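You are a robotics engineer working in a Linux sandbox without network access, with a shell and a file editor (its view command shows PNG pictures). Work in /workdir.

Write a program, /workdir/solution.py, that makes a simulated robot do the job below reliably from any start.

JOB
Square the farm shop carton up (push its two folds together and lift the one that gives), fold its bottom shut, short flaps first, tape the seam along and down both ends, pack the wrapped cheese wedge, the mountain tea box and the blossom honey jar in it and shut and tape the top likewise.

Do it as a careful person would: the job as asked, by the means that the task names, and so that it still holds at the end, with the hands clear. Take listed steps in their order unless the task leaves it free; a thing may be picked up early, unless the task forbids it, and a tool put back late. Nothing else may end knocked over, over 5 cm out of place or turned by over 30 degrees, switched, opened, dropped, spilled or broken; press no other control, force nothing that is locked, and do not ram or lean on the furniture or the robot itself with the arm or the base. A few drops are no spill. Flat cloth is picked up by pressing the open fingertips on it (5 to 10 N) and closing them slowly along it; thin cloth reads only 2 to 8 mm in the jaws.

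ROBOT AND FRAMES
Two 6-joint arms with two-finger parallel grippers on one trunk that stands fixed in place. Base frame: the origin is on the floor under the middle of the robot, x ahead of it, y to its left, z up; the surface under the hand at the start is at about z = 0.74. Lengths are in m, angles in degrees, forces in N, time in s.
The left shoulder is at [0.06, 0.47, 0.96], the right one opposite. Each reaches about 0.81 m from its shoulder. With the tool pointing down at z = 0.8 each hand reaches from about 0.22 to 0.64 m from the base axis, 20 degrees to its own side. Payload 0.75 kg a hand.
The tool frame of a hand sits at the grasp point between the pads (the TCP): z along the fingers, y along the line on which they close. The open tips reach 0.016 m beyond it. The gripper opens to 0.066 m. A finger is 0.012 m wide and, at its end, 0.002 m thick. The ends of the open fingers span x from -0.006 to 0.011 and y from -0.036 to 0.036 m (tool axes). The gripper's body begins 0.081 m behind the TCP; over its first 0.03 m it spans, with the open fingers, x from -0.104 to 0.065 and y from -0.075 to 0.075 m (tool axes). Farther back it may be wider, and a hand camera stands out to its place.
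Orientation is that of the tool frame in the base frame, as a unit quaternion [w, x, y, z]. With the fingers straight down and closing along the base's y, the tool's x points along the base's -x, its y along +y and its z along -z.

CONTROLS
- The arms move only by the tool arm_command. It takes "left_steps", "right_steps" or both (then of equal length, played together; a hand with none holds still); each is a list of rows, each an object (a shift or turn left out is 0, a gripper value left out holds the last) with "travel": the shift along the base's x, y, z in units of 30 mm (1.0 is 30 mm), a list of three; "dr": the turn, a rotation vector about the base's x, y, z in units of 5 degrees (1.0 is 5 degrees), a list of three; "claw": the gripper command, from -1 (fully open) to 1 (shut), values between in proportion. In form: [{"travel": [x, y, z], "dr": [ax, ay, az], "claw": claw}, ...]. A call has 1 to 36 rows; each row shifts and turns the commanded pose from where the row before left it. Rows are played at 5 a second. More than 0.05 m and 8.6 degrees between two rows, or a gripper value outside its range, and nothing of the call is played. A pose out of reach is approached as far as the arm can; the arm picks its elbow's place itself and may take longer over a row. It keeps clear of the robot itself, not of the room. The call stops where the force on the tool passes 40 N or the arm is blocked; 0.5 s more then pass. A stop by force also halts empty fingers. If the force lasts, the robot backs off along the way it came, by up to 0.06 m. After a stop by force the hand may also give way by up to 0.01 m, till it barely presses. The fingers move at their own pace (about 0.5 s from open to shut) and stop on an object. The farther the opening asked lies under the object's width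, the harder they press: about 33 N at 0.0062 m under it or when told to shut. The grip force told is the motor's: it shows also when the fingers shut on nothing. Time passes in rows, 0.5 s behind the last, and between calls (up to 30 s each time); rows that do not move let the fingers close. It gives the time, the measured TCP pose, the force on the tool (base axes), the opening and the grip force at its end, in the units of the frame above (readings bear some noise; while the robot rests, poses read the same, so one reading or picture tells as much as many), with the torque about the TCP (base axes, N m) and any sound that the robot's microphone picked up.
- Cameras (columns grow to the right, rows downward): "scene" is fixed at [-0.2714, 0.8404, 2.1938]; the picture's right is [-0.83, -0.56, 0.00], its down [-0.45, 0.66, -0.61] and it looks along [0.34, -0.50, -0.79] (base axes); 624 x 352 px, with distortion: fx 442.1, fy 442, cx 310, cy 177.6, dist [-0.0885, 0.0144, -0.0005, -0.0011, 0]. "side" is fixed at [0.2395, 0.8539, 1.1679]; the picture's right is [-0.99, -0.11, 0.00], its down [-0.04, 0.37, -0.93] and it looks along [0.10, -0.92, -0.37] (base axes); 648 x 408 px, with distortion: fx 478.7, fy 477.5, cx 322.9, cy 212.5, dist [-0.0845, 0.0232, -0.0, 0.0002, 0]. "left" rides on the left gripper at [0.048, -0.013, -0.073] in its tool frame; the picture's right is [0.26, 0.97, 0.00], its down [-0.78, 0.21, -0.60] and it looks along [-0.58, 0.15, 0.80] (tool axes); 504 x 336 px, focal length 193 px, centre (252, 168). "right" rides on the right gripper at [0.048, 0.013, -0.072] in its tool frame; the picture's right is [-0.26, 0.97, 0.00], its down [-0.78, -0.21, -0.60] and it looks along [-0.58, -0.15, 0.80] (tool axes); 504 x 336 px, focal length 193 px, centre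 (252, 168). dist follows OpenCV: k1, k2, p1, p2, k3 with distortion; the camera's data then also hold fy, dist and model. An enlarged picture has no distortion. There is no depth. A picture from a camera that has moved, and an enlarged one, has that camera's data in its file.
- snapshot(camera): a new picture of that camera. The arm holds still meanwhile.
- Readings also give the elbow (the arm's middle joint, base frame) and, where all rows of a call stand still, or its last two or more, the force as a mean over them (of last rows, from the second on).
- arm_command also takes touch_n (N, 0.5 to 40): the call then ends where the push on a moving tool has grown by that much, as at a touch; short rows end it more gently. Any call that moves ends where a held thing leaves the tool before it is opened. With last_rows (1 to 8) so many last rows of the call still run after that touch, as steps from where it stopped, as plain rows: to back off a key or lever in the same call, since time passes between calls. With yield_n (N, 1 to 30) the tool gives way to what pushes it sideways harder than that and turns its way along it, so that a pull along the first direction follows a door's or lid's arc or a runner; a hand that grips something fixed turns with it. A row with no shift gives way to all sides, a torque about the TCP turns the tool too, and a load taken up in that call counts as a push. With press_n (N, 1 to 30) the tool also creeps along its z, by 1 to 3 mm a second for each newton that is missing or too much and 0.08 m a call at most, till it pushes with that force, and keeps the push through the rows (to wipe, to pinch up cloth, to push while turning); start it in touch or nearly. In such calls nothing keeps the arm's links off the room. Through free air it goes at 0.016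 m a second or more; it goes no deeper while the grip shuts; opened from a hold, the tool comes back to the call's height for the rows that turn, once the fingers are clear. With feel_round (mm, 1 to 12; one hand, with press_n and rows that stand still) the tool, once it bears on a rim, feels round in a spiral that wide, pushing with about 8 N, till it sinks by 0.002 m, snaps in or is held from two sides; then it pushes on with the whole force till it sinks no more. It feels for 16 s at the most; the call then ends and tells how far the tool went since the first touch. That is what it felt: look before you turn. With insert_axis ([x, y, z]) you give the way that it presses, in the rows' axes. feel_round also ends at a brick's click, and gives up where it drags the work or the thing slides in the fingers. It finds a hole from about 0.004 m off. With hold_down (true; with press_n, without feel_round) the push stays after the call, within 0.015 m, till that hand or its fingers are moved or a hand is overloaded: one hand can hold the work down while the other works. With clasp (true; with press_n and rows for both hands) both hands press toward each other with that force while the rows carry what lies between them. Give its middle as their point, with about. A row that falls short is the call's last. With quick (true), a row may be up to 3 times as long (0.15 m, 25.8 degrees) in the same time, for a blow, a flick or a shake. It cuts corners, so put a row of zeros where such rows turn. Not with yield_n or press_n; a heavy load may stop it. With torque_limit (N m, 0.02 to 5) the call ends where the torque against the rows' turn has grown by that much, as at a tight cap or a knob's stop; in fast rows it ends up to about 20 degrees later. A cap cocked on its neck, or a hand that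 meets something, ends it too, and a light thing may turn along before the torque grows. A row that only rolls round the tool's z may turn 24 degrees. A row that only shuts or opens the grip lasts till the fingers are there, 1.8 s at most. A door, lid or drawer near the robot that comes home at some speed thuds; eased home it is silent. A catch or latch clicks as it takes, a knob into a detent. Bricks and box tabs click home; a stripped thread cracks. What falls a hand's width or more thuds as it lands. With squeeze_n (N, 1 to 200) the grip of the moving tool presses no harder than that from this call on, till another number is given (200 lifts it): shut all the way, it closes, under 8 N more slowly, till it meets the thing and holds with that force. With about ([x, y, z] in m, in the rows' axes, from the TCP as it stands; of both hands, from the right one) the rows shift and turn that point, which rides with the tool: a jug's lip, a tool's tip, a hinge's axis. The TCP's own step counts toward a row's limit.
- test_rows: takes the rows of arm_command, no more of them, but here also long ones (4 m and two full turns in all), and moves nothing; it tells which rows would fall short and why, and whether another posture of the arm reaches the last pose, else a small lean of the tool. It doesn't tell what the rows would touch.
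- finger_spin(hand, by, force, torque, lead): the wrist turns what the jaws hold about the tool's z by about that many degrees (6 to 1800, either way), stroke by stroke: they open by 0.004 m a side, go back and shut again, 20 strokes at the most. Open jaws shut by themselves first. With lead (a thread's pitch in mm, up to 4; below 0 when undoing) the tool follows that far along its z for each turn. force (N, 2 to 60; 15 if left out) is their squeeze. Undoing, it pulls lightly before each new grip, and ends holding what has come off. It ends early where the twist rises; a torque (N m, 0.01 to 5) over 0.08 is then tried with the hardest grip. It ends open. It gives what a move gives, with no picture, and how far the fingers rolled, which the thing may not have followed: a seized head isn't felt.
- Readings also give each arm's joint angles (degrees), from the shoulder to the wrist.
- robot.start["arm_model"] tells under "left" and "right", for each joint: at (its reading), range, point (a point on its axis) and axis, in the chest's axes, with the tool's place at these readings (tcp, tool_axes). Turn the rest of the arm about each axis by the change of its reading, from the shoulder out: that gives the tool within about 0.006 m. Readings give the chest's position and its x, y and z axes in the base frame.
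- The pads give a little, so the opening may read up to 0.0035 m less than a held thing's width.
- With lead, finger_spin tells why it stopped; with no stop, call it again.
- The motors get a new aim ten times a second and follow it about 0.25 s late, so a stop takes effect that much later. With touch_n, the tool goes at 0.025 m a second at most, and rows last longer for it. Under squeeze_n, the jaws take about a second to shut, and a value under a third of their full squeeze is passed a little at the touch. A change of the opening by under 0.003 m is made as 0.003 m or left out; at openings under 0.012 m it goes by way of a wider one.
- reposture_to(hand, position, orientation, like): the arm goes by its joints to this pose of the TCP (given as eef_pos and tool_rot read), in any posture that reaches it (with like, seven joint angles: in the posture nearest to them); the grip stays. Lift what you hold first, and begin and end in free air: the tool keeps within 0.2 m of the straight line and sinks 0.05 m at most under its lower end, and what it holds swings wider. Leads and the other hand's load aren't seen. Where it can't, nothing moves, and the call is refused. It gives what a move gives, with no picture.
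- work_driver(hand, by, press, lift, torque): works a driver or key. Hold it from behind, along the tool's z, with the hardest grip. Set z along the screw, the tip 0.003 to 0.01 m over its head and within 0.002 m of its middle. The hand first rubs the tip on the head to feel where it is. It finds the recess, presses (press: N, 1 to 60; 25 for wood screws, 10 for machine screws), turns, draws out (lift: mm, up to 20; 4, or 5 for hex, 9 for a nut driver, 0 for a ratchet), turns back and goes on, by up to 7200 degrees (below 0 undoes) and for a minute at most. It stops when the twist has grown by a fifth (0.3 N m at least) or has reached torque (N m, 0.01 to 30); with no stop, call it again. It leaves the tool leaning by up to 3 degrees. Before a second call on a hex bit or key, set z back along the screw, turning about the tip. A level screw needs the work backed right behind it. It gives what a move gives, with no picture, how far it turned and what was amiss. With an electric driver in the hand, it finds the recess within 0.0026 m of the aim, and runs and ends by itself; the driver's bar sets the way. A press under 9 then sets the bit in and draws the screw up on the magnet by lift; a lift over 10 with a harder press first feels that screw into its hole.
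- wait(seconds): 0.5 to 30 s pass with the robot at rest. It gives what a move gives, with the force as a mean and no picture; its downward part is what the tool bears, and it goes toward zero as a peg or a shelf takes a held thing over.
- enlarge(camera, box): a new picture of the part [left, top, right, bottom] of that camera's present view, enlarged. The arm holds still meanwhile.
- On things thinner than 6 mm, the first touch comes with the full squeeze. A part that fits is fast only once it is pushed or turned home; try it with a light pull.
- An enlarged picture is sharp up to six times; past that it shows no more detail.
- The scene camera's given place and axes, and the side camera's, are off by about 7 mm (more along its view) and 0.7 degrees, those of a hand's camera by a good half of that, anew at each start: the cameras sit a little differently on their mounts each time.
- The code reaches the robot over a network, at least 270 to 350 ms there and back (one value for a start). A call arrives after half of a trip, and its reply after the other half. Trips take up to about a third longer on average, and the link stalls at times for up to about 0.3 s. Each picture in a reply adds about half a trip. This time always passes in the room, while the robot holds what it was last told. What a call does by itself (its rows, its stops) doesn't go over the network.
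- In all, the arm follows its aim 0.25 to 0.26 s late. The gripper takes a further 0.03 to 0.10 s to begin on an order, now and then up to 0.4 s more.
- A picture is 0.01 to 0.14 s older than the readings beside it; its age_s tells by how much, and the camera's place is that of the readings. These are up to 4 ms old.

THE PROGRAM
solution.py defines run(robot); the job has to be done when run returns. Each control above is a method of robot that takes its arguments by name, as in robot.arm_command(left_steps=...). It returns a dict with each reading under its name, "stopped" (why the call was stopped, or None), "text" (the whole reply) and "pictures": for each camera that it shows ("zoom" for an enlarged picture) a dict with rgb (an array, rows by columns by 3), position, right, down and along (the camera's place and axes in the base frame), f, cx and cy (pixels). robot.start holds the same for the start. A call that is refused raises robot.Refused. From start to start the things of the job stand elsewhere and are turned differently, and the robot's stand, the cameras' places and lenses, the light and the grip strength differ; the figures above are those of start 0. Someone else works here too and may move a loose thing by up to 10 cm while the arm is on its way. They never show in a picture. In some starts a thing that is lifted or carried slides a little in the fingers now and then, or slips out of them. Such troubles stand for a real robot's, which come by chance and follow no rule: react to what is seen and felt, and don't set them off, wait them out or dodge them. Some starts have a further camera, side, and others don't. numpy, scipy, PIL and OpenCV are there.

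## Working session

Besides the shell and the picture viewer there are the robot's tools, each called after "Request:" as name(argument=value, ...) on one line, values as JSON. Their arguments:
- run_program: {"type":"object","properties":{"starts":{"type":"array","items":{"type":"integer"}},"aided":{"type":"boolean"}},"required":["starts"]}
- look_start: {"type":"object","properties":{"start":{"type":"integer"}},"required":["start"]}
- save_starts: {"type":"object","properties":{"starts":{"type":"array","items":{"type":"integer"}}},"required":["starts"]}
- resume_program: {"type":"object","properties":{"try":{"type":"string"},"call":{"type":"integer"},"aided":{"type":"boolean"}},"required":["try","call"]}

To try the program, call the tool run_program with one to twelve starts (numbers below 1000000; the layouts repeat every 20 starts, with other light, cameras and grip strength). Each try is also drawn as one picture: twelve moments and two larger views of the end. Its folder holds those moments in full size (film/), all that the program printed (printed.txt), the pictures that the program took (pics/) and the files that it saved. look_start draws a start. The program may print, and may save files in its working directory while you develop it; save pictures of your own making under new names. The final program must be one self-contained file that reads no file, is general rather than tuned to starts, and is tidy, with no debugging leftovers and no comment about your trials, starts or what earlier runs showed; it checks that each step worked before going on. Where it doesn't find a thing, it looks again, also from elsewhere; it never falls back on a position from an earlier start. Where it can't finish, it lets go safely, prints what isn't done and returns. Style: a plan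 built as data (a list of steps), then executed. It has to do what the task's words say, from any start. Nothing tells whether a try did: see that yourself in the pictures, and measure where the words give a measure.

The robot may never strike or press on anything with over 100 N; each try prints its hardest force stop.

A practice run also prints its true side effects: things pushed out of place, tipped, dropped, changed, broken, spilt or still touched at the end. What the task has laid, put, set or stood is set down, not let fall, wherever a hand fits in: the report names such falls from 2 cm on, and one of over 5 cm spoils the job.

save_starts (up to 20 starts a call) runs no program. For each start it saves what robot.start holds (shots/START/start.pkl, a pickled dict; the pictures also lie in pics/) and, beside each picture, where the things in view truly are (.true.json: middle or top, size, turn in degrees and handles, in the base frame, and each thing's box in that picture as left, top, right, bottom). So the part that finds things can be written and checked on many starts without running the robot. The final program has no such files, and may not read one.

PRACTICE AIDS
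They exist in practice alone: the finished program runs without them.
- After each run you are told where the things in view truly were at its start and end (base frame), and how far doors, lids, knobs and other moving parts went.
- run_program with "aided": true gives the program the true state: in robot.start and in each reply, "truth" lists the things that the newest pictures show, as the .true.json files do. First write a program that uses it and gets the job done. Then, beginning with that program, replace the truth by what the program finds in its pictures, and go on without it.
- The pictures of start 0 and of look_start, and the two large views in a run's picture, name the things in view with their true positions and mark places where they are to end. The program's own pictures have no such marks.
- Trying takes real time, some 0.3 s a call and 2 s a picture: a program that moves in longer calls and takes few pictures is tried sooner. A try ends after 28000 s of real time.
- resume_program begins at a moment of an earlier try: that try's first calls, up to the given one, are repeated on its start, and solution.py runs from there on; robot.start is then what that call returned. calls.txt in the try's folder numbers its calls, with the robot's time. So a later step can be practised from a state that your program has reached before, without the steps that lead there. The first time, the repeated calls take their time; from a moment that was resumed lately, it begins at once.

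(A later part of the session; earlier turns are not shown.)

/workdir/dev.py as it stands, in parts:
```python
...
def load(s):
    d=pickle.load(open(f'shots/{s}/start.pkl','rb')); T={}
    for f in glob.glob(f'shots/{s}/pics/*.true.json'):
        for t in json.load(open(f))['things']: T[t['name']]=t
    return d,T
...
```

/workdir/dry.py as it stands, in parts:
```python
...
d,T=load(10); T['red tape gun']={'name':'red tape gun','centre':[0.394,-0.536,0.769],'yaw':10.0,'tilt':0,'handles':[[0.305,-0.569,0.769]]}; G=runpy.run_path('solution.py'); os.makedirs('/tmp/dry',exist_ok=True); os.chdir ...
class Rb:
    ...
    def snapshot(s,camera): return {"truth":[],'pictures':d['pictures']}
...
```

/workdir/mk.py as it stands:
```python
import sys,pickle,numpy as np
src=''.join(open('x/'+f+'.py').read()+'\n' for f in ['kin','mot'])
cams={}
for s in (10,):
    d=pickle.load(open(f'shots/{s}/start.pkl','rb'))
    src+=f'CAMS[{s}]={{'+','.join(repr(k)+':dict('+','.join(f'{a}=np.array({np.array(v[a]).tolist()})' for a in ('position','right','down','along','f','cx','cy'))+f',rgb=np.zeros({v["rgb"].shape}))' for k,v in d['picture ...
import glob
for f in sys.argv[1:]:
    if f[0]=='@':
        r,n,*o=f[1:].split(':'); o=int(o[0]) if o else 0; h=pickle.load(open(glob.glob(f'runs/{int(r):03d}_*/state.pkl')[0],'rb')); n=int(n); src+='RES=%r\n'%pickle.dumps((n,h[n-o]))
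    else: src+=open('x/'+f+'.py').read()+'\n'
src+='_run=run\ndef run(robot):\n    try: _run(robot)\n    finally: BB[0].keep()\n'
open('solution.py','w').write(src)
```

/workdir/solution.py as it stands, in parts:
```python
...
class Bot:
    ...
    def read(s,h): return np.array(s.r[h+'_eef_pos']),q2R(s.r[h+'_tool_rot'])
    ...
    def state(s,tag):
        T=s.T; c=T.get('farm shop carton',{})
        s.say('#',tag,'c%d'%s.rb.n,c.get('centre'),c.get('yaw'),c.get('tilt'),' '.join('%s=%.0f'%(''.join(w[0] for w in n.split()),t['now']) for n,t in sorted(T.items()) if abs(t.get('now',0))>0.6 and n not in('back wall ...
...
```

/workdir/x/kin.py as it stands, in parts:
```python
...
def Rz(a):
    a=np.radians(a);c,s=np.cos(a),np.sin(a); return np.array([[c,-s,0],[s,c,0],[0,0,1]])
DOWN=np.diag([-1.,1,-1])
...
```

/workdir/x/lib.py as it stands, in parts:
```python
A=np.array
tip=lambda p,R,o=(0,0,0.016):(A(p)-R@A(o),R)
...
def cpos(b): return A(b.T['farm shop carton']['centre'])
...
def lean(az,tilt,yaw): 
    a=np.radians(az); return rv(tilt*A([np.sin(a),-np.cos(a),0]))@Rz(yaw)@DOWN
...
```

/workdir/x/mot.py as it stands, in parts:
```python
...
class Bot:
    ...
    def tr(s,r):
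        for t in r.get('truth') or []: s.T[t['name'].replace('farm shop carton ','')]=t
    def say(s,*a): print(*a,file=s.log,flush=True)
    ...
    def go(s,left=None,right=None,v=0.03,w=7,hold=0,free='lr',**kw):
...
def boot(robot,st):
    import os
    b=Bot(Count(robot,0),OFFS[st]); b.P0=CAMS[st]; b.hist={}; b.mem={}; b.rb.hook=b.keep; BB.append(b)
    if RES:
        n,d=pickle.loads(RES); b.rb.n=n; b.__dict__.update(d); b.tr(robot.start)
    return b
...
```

View /workdir/v/a.png

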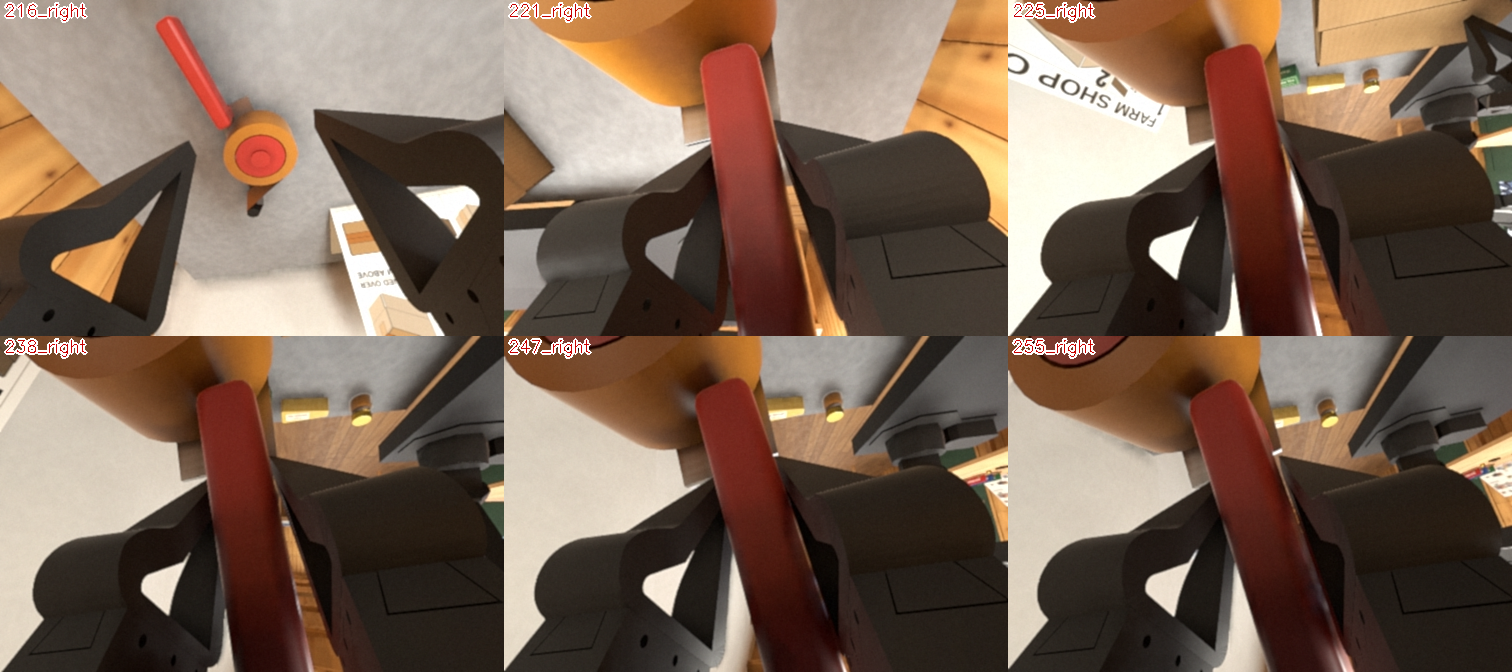

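```bash
cd /workdir
cat > x/e35.py <<'E'
def run(robot):
    b=boot(robot,10)
    def st(tag):
        b.tr(b.rb.snapshot(camera='scene')); b.tr(b.rb.snapshot(camera='side')); b.say('#',tag,[(k[:8],t['centre'],t['yaw'],t['tilt']) for k,t in b.T.items() if k in('farm shop carton','mountain tea box')])
    b.go(left=([0.4,0.3,0.95],DOWN)); st('0'); c=cpos(b)+[0,-0.075,0]; c[2]=0.7525
    W=lambda p,a,dz:tip(A(p)+[0,0,dz],Rz(a)@DOWN,(0.0025,0,0.016))
    b.go(right=[(*W(c,0,0.1),0.066),W(c,0,0.02)],hold=2); b.go(right=W(c,0,-0.014),v=0.005,hold=2,free=''); st('press')
    b.go(right=W(c+[0,-0.1,0],0,-0.014),v=0.01,hold=1,free=''); st('-y')
    b.go(right=W(c+[0,-0.1,0],25,-0.014),w=4,hold=1,free=''); st('rot')
    b.go(right=W(c,0,-0.014),v=0.01,w=4,hold=1,free=''); st('back')
    b.go(right=W(c,0,0.1))
    R=lean(-20,38,-20); t=A([0.58,0.296,0.78]); W=lambda d:(*tip(t+d,R,(0.008,0,0.016)),0.02)
    b.go(left=[W([0,0,0.08]),W([0,0,0.015])],hold=2); b.go(left=W([0,0,-0.02]),v=0.005,hold=2,free=''); st('press')
    b.go(left=W([-0.08,0.02,-0.02]),v=0.008,hold=1,free=''); st('drag'); b.go(left=W([-0.08,0.02,0.08])); st('up')
E
ls runs/011_start10/; sed -n 25,33p runs/011_start10/calls.txt; python3 mk.py lib e35; python3 dry.py
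```

```text
calls.txt
film
film.png
log.txt
pics
printed.txt
solution.py
v00_moved_scene.png
v01_p15_left.png
v01_p15_right.png
v02_l15_right.png
v03_p30_left.png
v03_p30_right.png
v04_l30_right.png
v05_p45_left.png
v05_p45_right.png
v06_l45_right.png
25 56.7 s arm_command
26 58.3 s arm_command
27 61.4 s arm_command
28 62.8 s arm_command
29 63.1 s enlarge
30 67.9 s arm_command
31 69.5 s arm_command
32 70.7 s arm_command
33 72.7 s arm_command
 c1 l [0.4   0.3   0.944] [-26   8 102  -2  70 -26]
 c4 r [ 0.377 -0.203  0.782] [ 41  30 104  -5  49  39]
 c5 r [ 0.377 -0.201  0.751] [ 41  34 104  -4  44  39]
 c8 r [ 0.38  -0.299  0.758] [ 29  26 118  -5  37  27]
 c11 r [ 0.38  -0.298  0.758] [ 30  26 118  -5  36   2]
 c14 r [ 0.38  -0.196  0.755] [ 42  34 103  -4  44  39]
 c17 r [ 0.381 -0.196  0.877] [ 42  19 100  -5  62  39]
 c18 l [0.577 0.299 0.811] [-18  32 103  -8   6   7]
 c19 l [0.579 0.298 0.779] [-18  37 102 -21   2  21]
LIMIT left [ -18.918   28.75   121.115 -175.141    7.888  176.039]
LIMIT left [ -19.026   28.01   122.828 -176.1      8.854  176.914]
 c22 l [0.498 0.314 0.785] [ -19   27  123 -180    9  179]
 c25 l [0.502 0.313 0.889] [-19  11 120  -4   9   3]
```

Request:
resume_program(try="011_start10", call=29, aided=true)

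```text
start 10: the program ran to its end; ended at 98 s after 27 calls; force stops 0; side effects: none; picture: runs/047_start10/film.png
truly, at the start (base frame, m): farm shop carton middle [0.375, -0.125, 0.742], turned -90.0 degrees; wrapped cheese wedge middle [0.377, 0.276, 0.76], turned -153.0 degrees; farm shop carton inside top [0.33, -0.125, 0.818], turned -90.0 degrees; mountain tea box middle [0.527, 0.107, 0.76], turned -171.0 degrees; blossom honey jar middle [0.384, 0.109, 0.771], turned -175.0 degrees; farm shop carton left bottom flap middle [0.29, -0.09, 0.748], turned to 0.0 degrees (shut 90.0, open 0.0); farm shop carton left wall middle [0.375, -0.09, 0.748], turned to 2.0 degrees (shut 90.0, open 0.0); farm shop carton front bottom flap middle [0.286, -0.125, 0.742], turned to 0.0 degrees (shut 90.0, open 0.0); farm shop carton left top flap middle [0.46, -0.09, 0.748], turned to 0.0 degrees (shut 90.0, open 0.0); farm shop carton front top flap middle [0.464, -0.125, 0.742], turned to 0.0 degrees (shut 90.0, open 0.0); farm shop carton back bottom flap middle [0.286, -0.275, 0.751], turned to 0.0 degrees (shut 90.0, open 0.0); farm shop carton back wall middle [0.375, -0.275, 0.751], turned to 178.0 degrees (shut 90.0, open 0.0); farm shop carton right bottom flap middle [0.29, -0.31, 0.744], turned to -0.0 degrees (shut 90.0, open 0.0); farm shop carton right wall middle [0.375, -0.31, 0.744], turned to 2.0 degrees (shut 90.0, open 0.0); farm shop carton back top flap middle [0.464, -0.275, 0.751], turned to 0.0 degrees (shut 90.0, open 0.0); farm shop carton right top flap middle [0.46, -0.31, 0.744], turned to -0.0 degrees (shut 90.0, open 0.0)
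truly, at the end (base frame, m): farm shop carton middle [0.427, -0.027, 0.742], turned -109.0 degrees; wrapped cheese wedge middle [0.441, 0.368, 0.76], turned 180.0 degrees; farm shop carton inside top [0.385, -0.012, 0.818], turned -109.0 degrees; mountain tea box middle [0.565, 0.299, 0.76], turned -171.0 degrees; blossom honey jar middle [0.3, 0.38, 0.771], turned -145.0 degrees; farm shop carton back wall middle [0.377, -0.168, 0.751], turned to 178.0 degrees (shut 90.0, open 0.0); farm shop carton back bottom flap middle [0.294, -0.138, 0.751], turned to 0.0 degrees (shut 90.0, open 0.0); farm shop carton front bottom flap middle [0.343, 0.003, 0.742], turned to 0.0 degrees (shut 90.0, open 0.0); farm shop carton right wall middle [0.366, -0.201, 0.744], turned to 2.0 degrees (shut 90.0, open 0.0); farm shop carton left wall middle [0.439, 0.007, 0.748], turned to 2.0 degrees (shut 90.0, open 0.0); farm shop carton right bottom flap middle [0.286, -0.173, 0.744], turned to 0.0 degrees (shut 90.0, open 0.0); farm shop carton left bottom flap middle [0.359, 0.035, 0.748], turned to 0.0 degrees (shut 90.0, open 0.0); farm shop carton back top flap middle [0.461, -0.198, 0.751], turned to 0.0 degrees (shut 90.0, open 0.0); farm shop carton front top flap middle [0.511, -0.056, 0.742], turned to 0.0 degrees (shut 90.0, open 0.0); farm shop carton right top flap middle [0.446, -0.229, 0.744], turned to 0.0 degrees (shut 90.0, open 0.0); farm shop carton left top flap middle [0.519, -0.022, 0.748], turned to 0.0 degrees (shut 90.0, open 0.0)
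truly, parts that move: farm shop carton left bottom flap turns from 90 (shut) to 0 (open) degrees: 0 at the start, 0 to 0 on the way, 0 at the end; farm shop carton left wall turns from 90 (shut) to 0 (open) degrees: 2 at the start, 2 to 2 on the way, 2 at the end; farm shop carton front bottom flap turns from 90 (shut) to 0 (open) degrees: 0 at the start, 0 to 0 on the way, 0 at the end; farm shop carton left top flap turns from 90 (shut) to 0 (open) degrees: 0 at the start, 0 to 0 on the way, 0 at the end; farm shop carton front top flap turns from 90 (shut) to 0 (open) degrees: 0 at the start, 0 to 0 on the way, 0 at the end; farm shop carton back bottom flap turns from 90 (shut) to 0 (open) degrees: 0 at the start, 0 to 0 on the way, 0 at the end; farm shop carton back wall turns from 90 (shut) to 0 (open) degrees: 178 at the start, 178 to 178 on the way, 178 at the end; farm shop carton right bottom flap turns from 90 (shut) to 0 (open) degrees: -0 at the start, -0 to -0 on the way, 0 at the end
```

```bash
cd /workdir; r=$(ls -d runs/*|tail -1); cat $r/log.txt | cut -c1-150
```

```text
 c1 l [0.399 0.299 0.947] e [-1.  -1.3 -3.2] [0.3 0.5 0.2] F [ 0. -0. -6.] w 0.066 q [-26   8 102  -2  70 -27]
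# 0 [('farm sho', [0.376, -0.013, 0.742], -90.0, 0), ('mountain', [0.58, 0.296, 0.76], -171.0, 0)]
 c4 r [ 0.377 -0.09   0.792] e [-1.4 -2.3  3.4] [-0.1  0.3  0.5] F [2. 1. 3.] w 0.066 q [51 40 81 -4 60 48]
 c5 r [ 0.378 -0.088  0.765] e [-0.2 -0.4 10.2] [ 0.  -0.1 -0.2] F [ -7. -11.  23.] w 0.066 q [51 44 81 -4 57 49]
# press [('farm sho', [0.377, -0.013, 0.742], -90.0, 0), ('mountain', [0.58, 0.296, 0.76], -171.0, 0)]
 c8 r [ 0.382 -0.176  0.767] e [ 3.3 11.8 12.2] [ 1.7 -1.4  0.7] F [ 6.  9. 10.] w 0.065 q [ 43  33 101  -4  45  39]
# -y [('farm sho', [0.381, -0.099, 0.746], -90.0, 2), ('mountain', [0.58, 0.296, 0.76], -171.0, 0)]
 c11 r [ 0.377 -0.178  0.766] e [-1.7  8.9 11.8] [ 1.3 -0.5 -0.5] F [-2.  2. 12.] w 0.0655 q [ 43  33 102  -3  46  15]
# rot [('farm sho', [0.381, -0.101, 0.744], -86.0, 1), ('mountain', [0.58, 0.296, 0.76], -171.0, 0)]
 c14 r [ 0.393 -0.094  0.765] e [14.9 -6.  10.5] [ 0.5 -1.  -0.6] F [ -4. -12.  15.] w 0.066 q [50 44 80 -5 56 48]
# back [('farm sho', [0.428, -0.027, 0.742], -109.0, 0), ('mountain', [0.58, 0.296, 0.76], -171.0, 0)]
 c17 r [ 0.377 -0.088  0.865] e [-1.8 -0.4 -3.9] [-0.4  0.3 -0.3] F [ 1.  0. -5.] w 0.066 q [51 34 77 -4 71 49]
 c18 l [0.576 0.299 0.811] e [-0.6  2.  -2. ] [-0.2  0.1  0.2] F [-1.  1.  3.] w 0.0199 q [-17  32 103 -14   6  13]
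 c19 l [0.584 0.296 0.796] e [ 7.  -1.3 18.6] [-0.7 -2.1  0.3] F [-10.   3.  20.] w 0.0199 q [-18  35 102 -29   2  28]
# press [('farm sho', [0.427, -0.027, 0.742], -109.0, 0), ('mountain', [0.588, 0.294, 0.759], -171.0, 0)]
LIMIT left [ -18.918   28.75   121.115 -175.141    7.888  176.039]
LIMIT left [ -19.026   28.01   122.828 -176.1      8.854  176.914]
TEXT clock: 94.4 left_eef_pos: [0.577, 0.3033, 0.7991] left_tool_rot: [0.345, 0.137, 0.927, -0.058] left_wrist_force: [10.0, 0.9, 3.8] left_moment: [-
 c22 l [0.574 0.299 0.798] e [ 77.5 -18.7  20.5] [-0.5 -2.6  0.9] F [10.  1.  4.] w 0.0199 q [-18  34 105 -29   0  28]
# drag [('farm sho', [0.427, -0.027, 0.742], -109.0, 0), ('mountain', [0.578, 0.298, 0.76], -170.0, 0)]
 c25 l [0.563 0.303 0.873] e [ 66.7 -13.7  -5. ] [0.6 0.6 0.3] F [-0. -0. -6.] w 0.0199 q [-18  23 104  -5  15   4]
# up [('farm sho', [0.427, -0.027, 0.742], -109.0, 0), ('mountain', [0.565, 0.299, 0.76], -171.0, 0)]
```

```bash
cd /workdir; df -h . | tail -1
mkdir -p src; cat > src/a_geom.py <<'E'
"""Squares, tapes, packs and closes the farm shop carton with a two-armed robot.

The robot calibrates its arms on the flat carton, finds every thing by fitting a model's outline
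to the pictures of its hand cameras, and works through PLAN, checking each step as it goes.
Lengths are in metres, angles in degrees, forces in newtons.
"""
import itertools
from dataclasses import dataclass, field, replace

import cv2
import numpy as np
from scipy.ndimage import map_coordinates
from scipy.optimize import least_squares
from scipy.spatial.transform import Rotation


class Failed(Exception):
    """A step could not be done, or its check showed that it had not worked."""


# ---------------------------------------------------------------------------------------------
# Geometry
# ---------------------------------------------------------------------------------------------

X, Y, Z = np.eye(3)
DOWN = np.diag([-1.0, 1.0, -1.0])       # fingers straight down, closing along y
TABLE = 0.74
SIDES = {"left": 1, "right": -1}


def vec(*values):
    return np.array(values, float)


def sin(angle):
    return np.sin(np.radians(angle))


def cos(angle):
    return np.cos(np.radians(angle))


def norm(v):
    return float(np.linalg.norm(v))


def wrap(angle, period=360):
    return (angle + period / 2) % period - period / 2


def heading(v):
    return float(np.degrees(np.arctan2(v[1], v[0])))


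def rx(angle):
    c, s = cos(angle), sin(angle)
    return np.array([[1, 0, 0], [0, c, -s], [0, s, c]])


def ry(angle):
    c, s = cos(angle), sin(angle)
    return np.array([[c, 0, s], [0, 1, 0], [-s, 0, c]])


def rz(angle):
    c, s = cos(angle), sin(angle)
    return np.array([[c, -s, 0], [s, c, 0], [0, 0, 1]])


def turn(rotation_vector):
    return cv2.Rodrigues(np.radians(np.asarray(rotation_vector, float)))[0]


def turn_of(matrix):
    return np.degrees(Rotation.from_matrix(matrix).as_rotvec())


def leaning(toward, tilt, yaw):
    """A hand turned by yaw whose fingers lean from the vertical by tilt, toward a heading."""
    return turn(tilt * vec(sin(toward), -cos(toward), 0)) @ rz(yaw) @ DOWN


def block(xs, ys, zs):
    return np.array(list(itertools.product(xs, ys, zs)), float)


def drum(x, y, radius, zs, corners=24):
    angles = np.arange(corners) * 360 / corners
    return np.array([[x + radius * cos(a), y + radius * sin(a), z] for z in zs for a in angles])


@dataclass(frozen=True)
class Pose:
    """A pose of a tool; as a waypoint it may also set the opening and a force to push with."""
    p: np.ndarray
    R: np.ndarray
    opening: float = None
    push: np.ndarray = field(default_factory=lambda: np.zeros(3))

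    def __add__(self, shift):
        return replace(self, p=self.p + shift)

    def but(self, **changes):
        return replace(self, **changes)

    def place(self, points):
        return np.asarray(points) @ self.R.T + self.p


# ---------------------------------------------------------------------------------------------
# The arms' kinematics and the shape of a hand
# ---------------------------------------------------------------------------------------------

SHOULDER = {"left": vec(0.06, 0.47, 0.96), "right": vec(0.06, -0.47, 0.96)}
JOINT_SIGN = {"left": vec(-1, 1, 1, -1, 1, -1), "right": np.ones(6)}
UPPER_ARM, FOREARM, HAND = vec(0.0596, 0, 0.3), 0.3, 0.1997
EASY_RANGE = vec((-120, 120), (-60, 66), (28, 165), (-160, 160), (13, 112), (-168, 168))
WIDE = 0.066
TIP = vec(0.0025, 0, 0.016)             # midway between the two fingertips
HAND_POINTS = np.concatenate([
    block([-0.003, 0.008], [-0.035, 0.035], [0.016]),                   # fingertips
    block([-0.012, 0.016], [-0.044, 0.044], [-0.006]),
    block([-0.024, 0.024], [-0.059, 0, 0.059], [-0.04]),                # knuckles
    block([-0.03, 0.03], [-0.076, -0.038, 0, 0.038, 0.076], [-0.078]),  # rail
    block([-0.115, -0.07], [-0.022, 0.022], [-0.1, -0.143]),            # camera bracket
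    block([-0.035, 0.035], [-0.035, 0.035], [-0.14, -0.2])])            # wrist


def chain(side, q):
    """The tool's pose, and a point on each joint's axis with that axis, for joint angles q."""
    base = rz(q[0])
    upper = base @ ry(q[1])
    fore = upper @ ry(q[2] - 90)
    rolled = fore @ rx(q[3])
    hand = rolled @ ry(q[4])
    shoulder = SHOULDER[side]
    elbow = shoulder + upper @ UPPER_ARM
    wrist = elbow + fore[:, 0] * FOREARM
    pose = Pose(wrist + hand[:, 0] * HAND, hand @ rx(q[5]) @ ry(90))
    points = np.array([shoulder, shoulder, elbow, wrist, wrist, wrist])
    return pose, points, np.array([Z, base[:, 1], base[:, 1], fore[:, 0], rolled[:, 1], hand[:, 0]])


def forward(side, q):
    return chain(side, q)[0]


def inverse(side, pose):
    """The joint angles for a pose, with the elbow up and the wrist bent down; None if too far."""
    w = pose.p - pose.R[:, 2] * HAND - SHOULDER[side]
    out, upper = np.hypot(w[0], w[1]), norm(UPPER_ARM)
    spread = (upper ** 2 + w @ w - FOREARM ** 2) / (2 * upper * norm(w))
    if spread > 1:
        return None
    slant = np.degrees(np.arctan2(out, w[2]) - np.arccos(spread))
    q1, q2 = heading(w), slant - heading(UPPER_ARM[[2, 0]])
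    pitch = heading([out - upper * sin(slant), upper * cos(slant) - w[2]])
    m = (rz(q1) @ ry(pitch)).T @ pose.R @ ry(-90)
    q5 = np.degrees(np.arccos(np.clip(m[0, 0], -1, 1)))
    return vec(q1, q2, pitch + 90 - q2, heading([-m[2, 0], m[1, 0]]), q5, heading([m[0, 2], m[0, 1]]))


def reachable(side, *poses):
    """Whether the arm takes these poses with room to spare in every joint."""
    joints = [inverse(side, pose) for pose in poses]
    return all(q is not None and (q > EASY_RANGE[:, 0]).all() and (q < EASY_RANGE[:, 1]).all()
               for q in joints)


def tips_at(point, R, spot=TIP, **more):
    """The pose that puts a spot of the hand, by default between the fingertips, on a point."""
    return Pose(np.asarray(point, float) - R @ spot, R, **more)


def lowest(pose):
    return pose.place(HAND_POINTS)[:, 2].min()


E
cat > src/b_arms.py <<'E'
# ---------------------------------------------------------------------------------------------
# Moving the arms
# ---------------------------------------------------------------------------------------------

JOINT_PLAY = vec(0.16, 0.56, 0.48, 0.19, 0.24, 0.18)    # degrees by which a joint trails its order
JOINT_SAG = vec(0, 0.09, 0.07, 0.5, 0.4, 1.0)           # degrees per N m of the arm's own weight
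JOINT_GIVE = vec(0.45, 0.2, 0.2, 0.6, 0.55, 0.8)        # degrees per N m of a load or a push
ROWS_PER_CALL = 36


def joint_torques(side, q, forces):
    """The torque on each joint from (point, force, number of joints that carry it) entries."""
    _, points, axes = chain(side, q)
    torques = np.zeros(6)
    for point, force, carried_by in forces:
        torques[:carried_by] += (axes * np.cross(point - points, force)).sum(1)[:carried_by]
    return torques


def own_weight(side, q):
    pose, (shoulder, _, elbow, wrist, _, _), _ = chain(side, q)
    masses = [(0.3 * shoulder + 0.7 * elbow, 0.8, 2), (0.65 * elbow + 0.35 * wrist, 0.32, 3),
              (0.2 * elbow + 0.8 * wrist, 0.41, 4), (pose.place([0, 0, -0.16]), 0.12, 5),
              (pose.place([-0.02, 0, -0.09]), 0.6, 6)]
    return joint_torques(side, q, [(at, -9.81 * mass * Z, n) for at, mass, n in masses])


class Arm:
    """One arm: turns true poses into orders, allowing for its joints' offsets, play and give."""

    def __init__(self, side, start):
        self.side = side
        self.offsets = np.zeros(6)      # true joint angles less their readings
        self.mount = np.zeros(6)        # the camera's turn (degrees) and shift (mm) on its mount
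        self.load = (0.0, TIP)          # mass in the hand, and where it acts
        self.contact = TIP              # where pushes act
        self.take_reading(start)
        self.restart()
        self.order = forward(side, self.joints - JOINT_SAG * own_weight(side, self.joints))
        picture, tool = start["pictures"][side], forward(side, self.joints)
        axes = np.array([picture[key] for key in ("right", "down", "along")]).T
        self.camera = Pose(tool.R.T @ (picture["position"] - tool.p), tool.R.T @ axes)

    def take_reading(self, reply):
        side = self.side
        w, x, y, z = reply[side + "_tool_rot"]
        self.read = Pose(vec(*reply[side + "_eef_pos"]), Rotation.from_quat([x, y, z, w]).as_matrix())
        self.joints = np.delete(vec(*reply[side + "_joint angles"]), 2) * JOINT_SIGN[side]
        self.opening = reply[side + "_grip_width"]

    def restart(self):
        """After a stop the robot takes the pose that it has reached as its order."""
        self.order, self.aim = self.read, self.pose
        self.drag, self.trim = np.zeros(6), np.zeros(6)

    @property
    def pose(self):
        return forward(self.side, self.joints + self.offsets)

    @property
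    def lag(self):
        """How far the tool is from where it was sent."""
        return self.pose.p - self.aim.p

    def correct(self, share):
        error = np.r_[self.lag, turn_of(self.pose.R @ self.aim.R.T)]
        if norm(error[:3]) < 0.04:
            self.trim -= share * error

    def row_to(self, target):
        """The row that takes the tool to a nearby true pose."""
        side = self.side
        before, q = inverse(side, self.aim), inverse(side, target)
        if q is None:
            raise Failed(f"a pose is out of the {side} arm's reach")
        if before is not None:
            self.drag = np.clip(self.drag + wrap(q - before) / 0.3, -1, 1)
        mass, middle = self.load
        effort = joint_torques(side, q, [(target.place(self.contact), target.push, 6),
                                         (target.place(middle), 9.81 * mass * Z, 6)])
        wanted = forward(side, q - self.offsets + JOINT_PLAY * self.drag
                         - JOINT_SAG * own_weight(side, q) + JOINT_GIVE * effort)
        shift = wanted.p + self.trim[:3] - self.order.p
        spin = turn_of(turn(self.trim[3:]) @ wanted.R @ self.order.R.T)
        shift *= min(1, 0.049 / (norm(shift) + 1e-9))
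        spin *= min(1, 8.5 / (norm(spin) + 1e-9))
        self.order, self.aim = Pose(self.order.p + shift, turn(spin) @ self.order.R), target
        row = {"travel": (shift / 0.03).tolist(), "dr": (spin / 5).tolist()}
        if target.opening is not None:
            row["claw"] = claw(target.opening)
        return row


def claw(opening):
    return float(np.clip(1 - 2 * opening / WIDE, -1, 1))


def between(a, b, share):
    return Pose(a.p + (b.p - a.p) * share, turn(turn_of(b.R @ a.R.T) * share) @ a.R, b.opening,
                a.push + (b.push - a.push) * share)


class Rig:
    """Both arms and the robot's controls."""

    def __init__(self, robot):
        self.robot = robot
        self.arms = {side: Arm(side, robot.start) for side in SIDES}
        self.heard = ""

    def __getitem__(self, side):
        return self.arms[side]

    def send(self, control, **arguments):
        """Calls a control; returns whether it ran to its end."""
        try:
            reply = getattr(self.robot, control)(**arguments)
        except self.robot.Refused as refusal:
            raise Failed(f"the robot refused a call: {refusal}")
        for arm in self.arms.values():
            arm.take_reading(reply)
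        remarks = reply["text"].rpartition("chest axes")[2]
        self.heard += remarks.partition("heard")[2]
        return not reply["stopped"] and "short" not in remarks

    def move(self, *ways, step=0.03, swing=7, rest=0, free=0.5, must=True):
        """Moves in straight lines through waypoints, each a dict of poses by side.

        step and swing limit each row, and rest adds rows that stand still. free is the share of
        the remaining error that later moves make up for: 0 where a hand touches something.
        Returns whether the move ran to its end; with must, a stop is a failure.
        """
        last = {side: self[side].aim for way in ways for side in way}
        rows = []
        for way in ways:
            count = max(1, *(int(np.ceil(max(norm(pose.p - last[side].p) / step,
                                             norm(turn_of(pose.R @ last[side].R.T)) / swing) - 1e-6))
                             for side, pose in way.items()))
            rows += [{side: between(last[side], way.get(side, last[side]), k / count) for side in last}
                     for k in range(1, count + 1)]
            last.update(way)
        if any(inverse(side, pose) is None for row in rows for side, pose in row.items()):
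            raise Failed("a move leads out of the arms' reach")
        rows += [last] * rest
        for first in range(0, len(rows), ROWS_PER_CALL):
            steps = {side + "_steps": [self[side].row_to(row[side])
                                       for row in rows[first:first + ROWS_PER_CALL]] for side in last}
            if not self.send("arm_command", **steps):
                for side in last:
                    self[side].restart()
                if must:
                    raise Failed("an arm was stopped on its way")
                return False
        for side in last:
            self[side].correct(free)
        return True

    def travel(self, targets, above=0.0, free=0.5):
        """Swings by the joints to far poses, with the hands no lower than at either end of the way.

        Each hand first rises to the height `above`, and comes down from there at the end.
        """
        starts = {side: self[side].aim for side in targets}
        high = [{side: pose + Z * max(0, above - lowest(pose)) for side, pose in end.items()}
                for end in (starts, targets)]
        ends = {side: [inverse(side, end[side]) for end in high] for side in targets}
        if any(q is None for pair in ends.values() for q in pair):
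            raise Failed("a pose is out of the arms' reach")
        count = int(max(np.abs(b - a).max() for a, b in ends.values()) / 5) + 1
        ways = [{side: pose.but(opening=None, push=np.zeros(3)) for side, pose in high[0].items()}]
        for k in range(1, count + 1):
            ways.append({})
            for side, (a, b) in ends.items():
                pose = forward(side, a + (b - a) * k / count)
                floor = min(lowest(end[side]) for end in high)
                ways[-1][side] = pose.but(opening=targets[side].opening) + Z * max(0, floor - lowest(pose))
        self.move(*ways, targets, step=0.04, swing=8, rest=2, free=free)

    def grip(self, side, opening, squeeze=200):
        """Sets the opening, waits for the fingers and returns the opening that they reached."""
        rows = [{"claw": claw(opening)}] + [{}] * (2 if opening else 6)
        self.send("arm_command", **{side + "_steps": rows}, squeeze_n=squeeze)
        return self[side].opening

    def wait(self, seconds):
        self.send("wait", seconds=seconds)

    def look(self, side):
        return View(self[side], self.robot.snapshot(camera=side)["pictures"][side])


E
cat > src/z_dev.py <<'E'
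# ======== development hook ========
import pickle, time, traceback
np.set_printoptions(precision=3, suppress=True, linewidth=200)
LOG = open('log.txt', 'w')
def say(*a): print(*a, file=LOG, flush=True)
class Spy:
    def __init__(s, rb, n):
        s.rb = rb; s.n = n; s.start = rb.start; s.Refused = rb.Refused; s.truth = {}; s.fresh = {}; s.last = rb.start; s.note(rb.start)
    def note(s, r):
        s.fresh = {t['name'].replace('farm shop carton ', ''): t for t in r.get('truth') or []}; s.truth.update(s.fresh)
    def __getattr__(s, k):
        def f(**kw):
            r = getattr(s.rb, k)(**kw); s.n += 1; s.last = r
            if k in ('snapshot', 'enlarge'): s.note(r)
            t = r.get('text', '').rpartition('chest axes')[2].partition(']]')[2].strip().replace('\n', ' ')
            if r.get('stopped') or (t and k == 'arm_command'): say('   c%d TEXT' % s.n, r.get('stopped'), t[:260])
            return r
        return f
SPY = None; VIEWS = []; TAG = ['']; VERBOSE = globals().get('VERBOSE', True)
_move = Rig.move
def _logged_move(self, *ways, **k):
    try: return _move(self, *ways, **k)
    finally:
        if VERBOSE:
            for side in {s for w in ways for s in w}:
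                a = self[side]; say(' c%d' % SPY.n, side[0], a.pose.p, 'e', (a.lag * 1000).round(1), turn_of(a.pose.R @ a.aim.R.T).round(1), 'F', np.round(SPY.last.get(side + '_wrist_force', 0)).astype(int), 'w', a.opening, 'q', a.joints.round().astype(int))
Rig.move = _logged_move
_look = Rig.look
def _logged_look(self, side):
    v = _look(self, side); pic = SPY.last['pictures'][side]; a = self[side]
    rec = dict(n=SPY.n, tag=TAG[0], side=side, pic={k: x for k, x in pic.items() if k != 'rgb'}, png=cv2.imencode('.png', pic['rgb'])[1].tobytes(), truth=SPY.fresh, camera=(a.camera.p, a.camera.R), offsets=a.offsets.copy(), mount=a.mount.copy(), opening=a.opening)
    with open('views.pkl', 'ab') as f: pickle.dump(rec, f)
    return v
Rig.look = _logged_look
E
cat > build.py <<'E'
"""python3 build.py [final] [extra files...] [@RUN:STEP]"""
import sys,glob,pickle
args=sys.argv[1:]
src=''.join(open(f).read() for f in sorted(glob.glob('src/[a-e]_*.py'))).rstrip()+'\n'
if 'final' not in args:
    for a in args:
        if a[0]=='@':
            r,k=a[1:].split(':'); d=glob.glob(f'runs/{r}*')[0]; h=pickle.load(open(d+'/state.pkl','rb')); k=int(k)
            src+='RESUME=%r\n'%((k,)+h[k],); print('resume',d.split('/')[1],'call',h[k][0])
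        elif '=' in a: src+=a+'\n'
    src+=open('src/z_dev.py').read()
    for a in args:
        if a.endswith('.py'): src+='\n'+open(a).read()
open('solution.py','w').write(src)
E
```

```text
/dev/vda        252G  2.3G   79G   3% /
```

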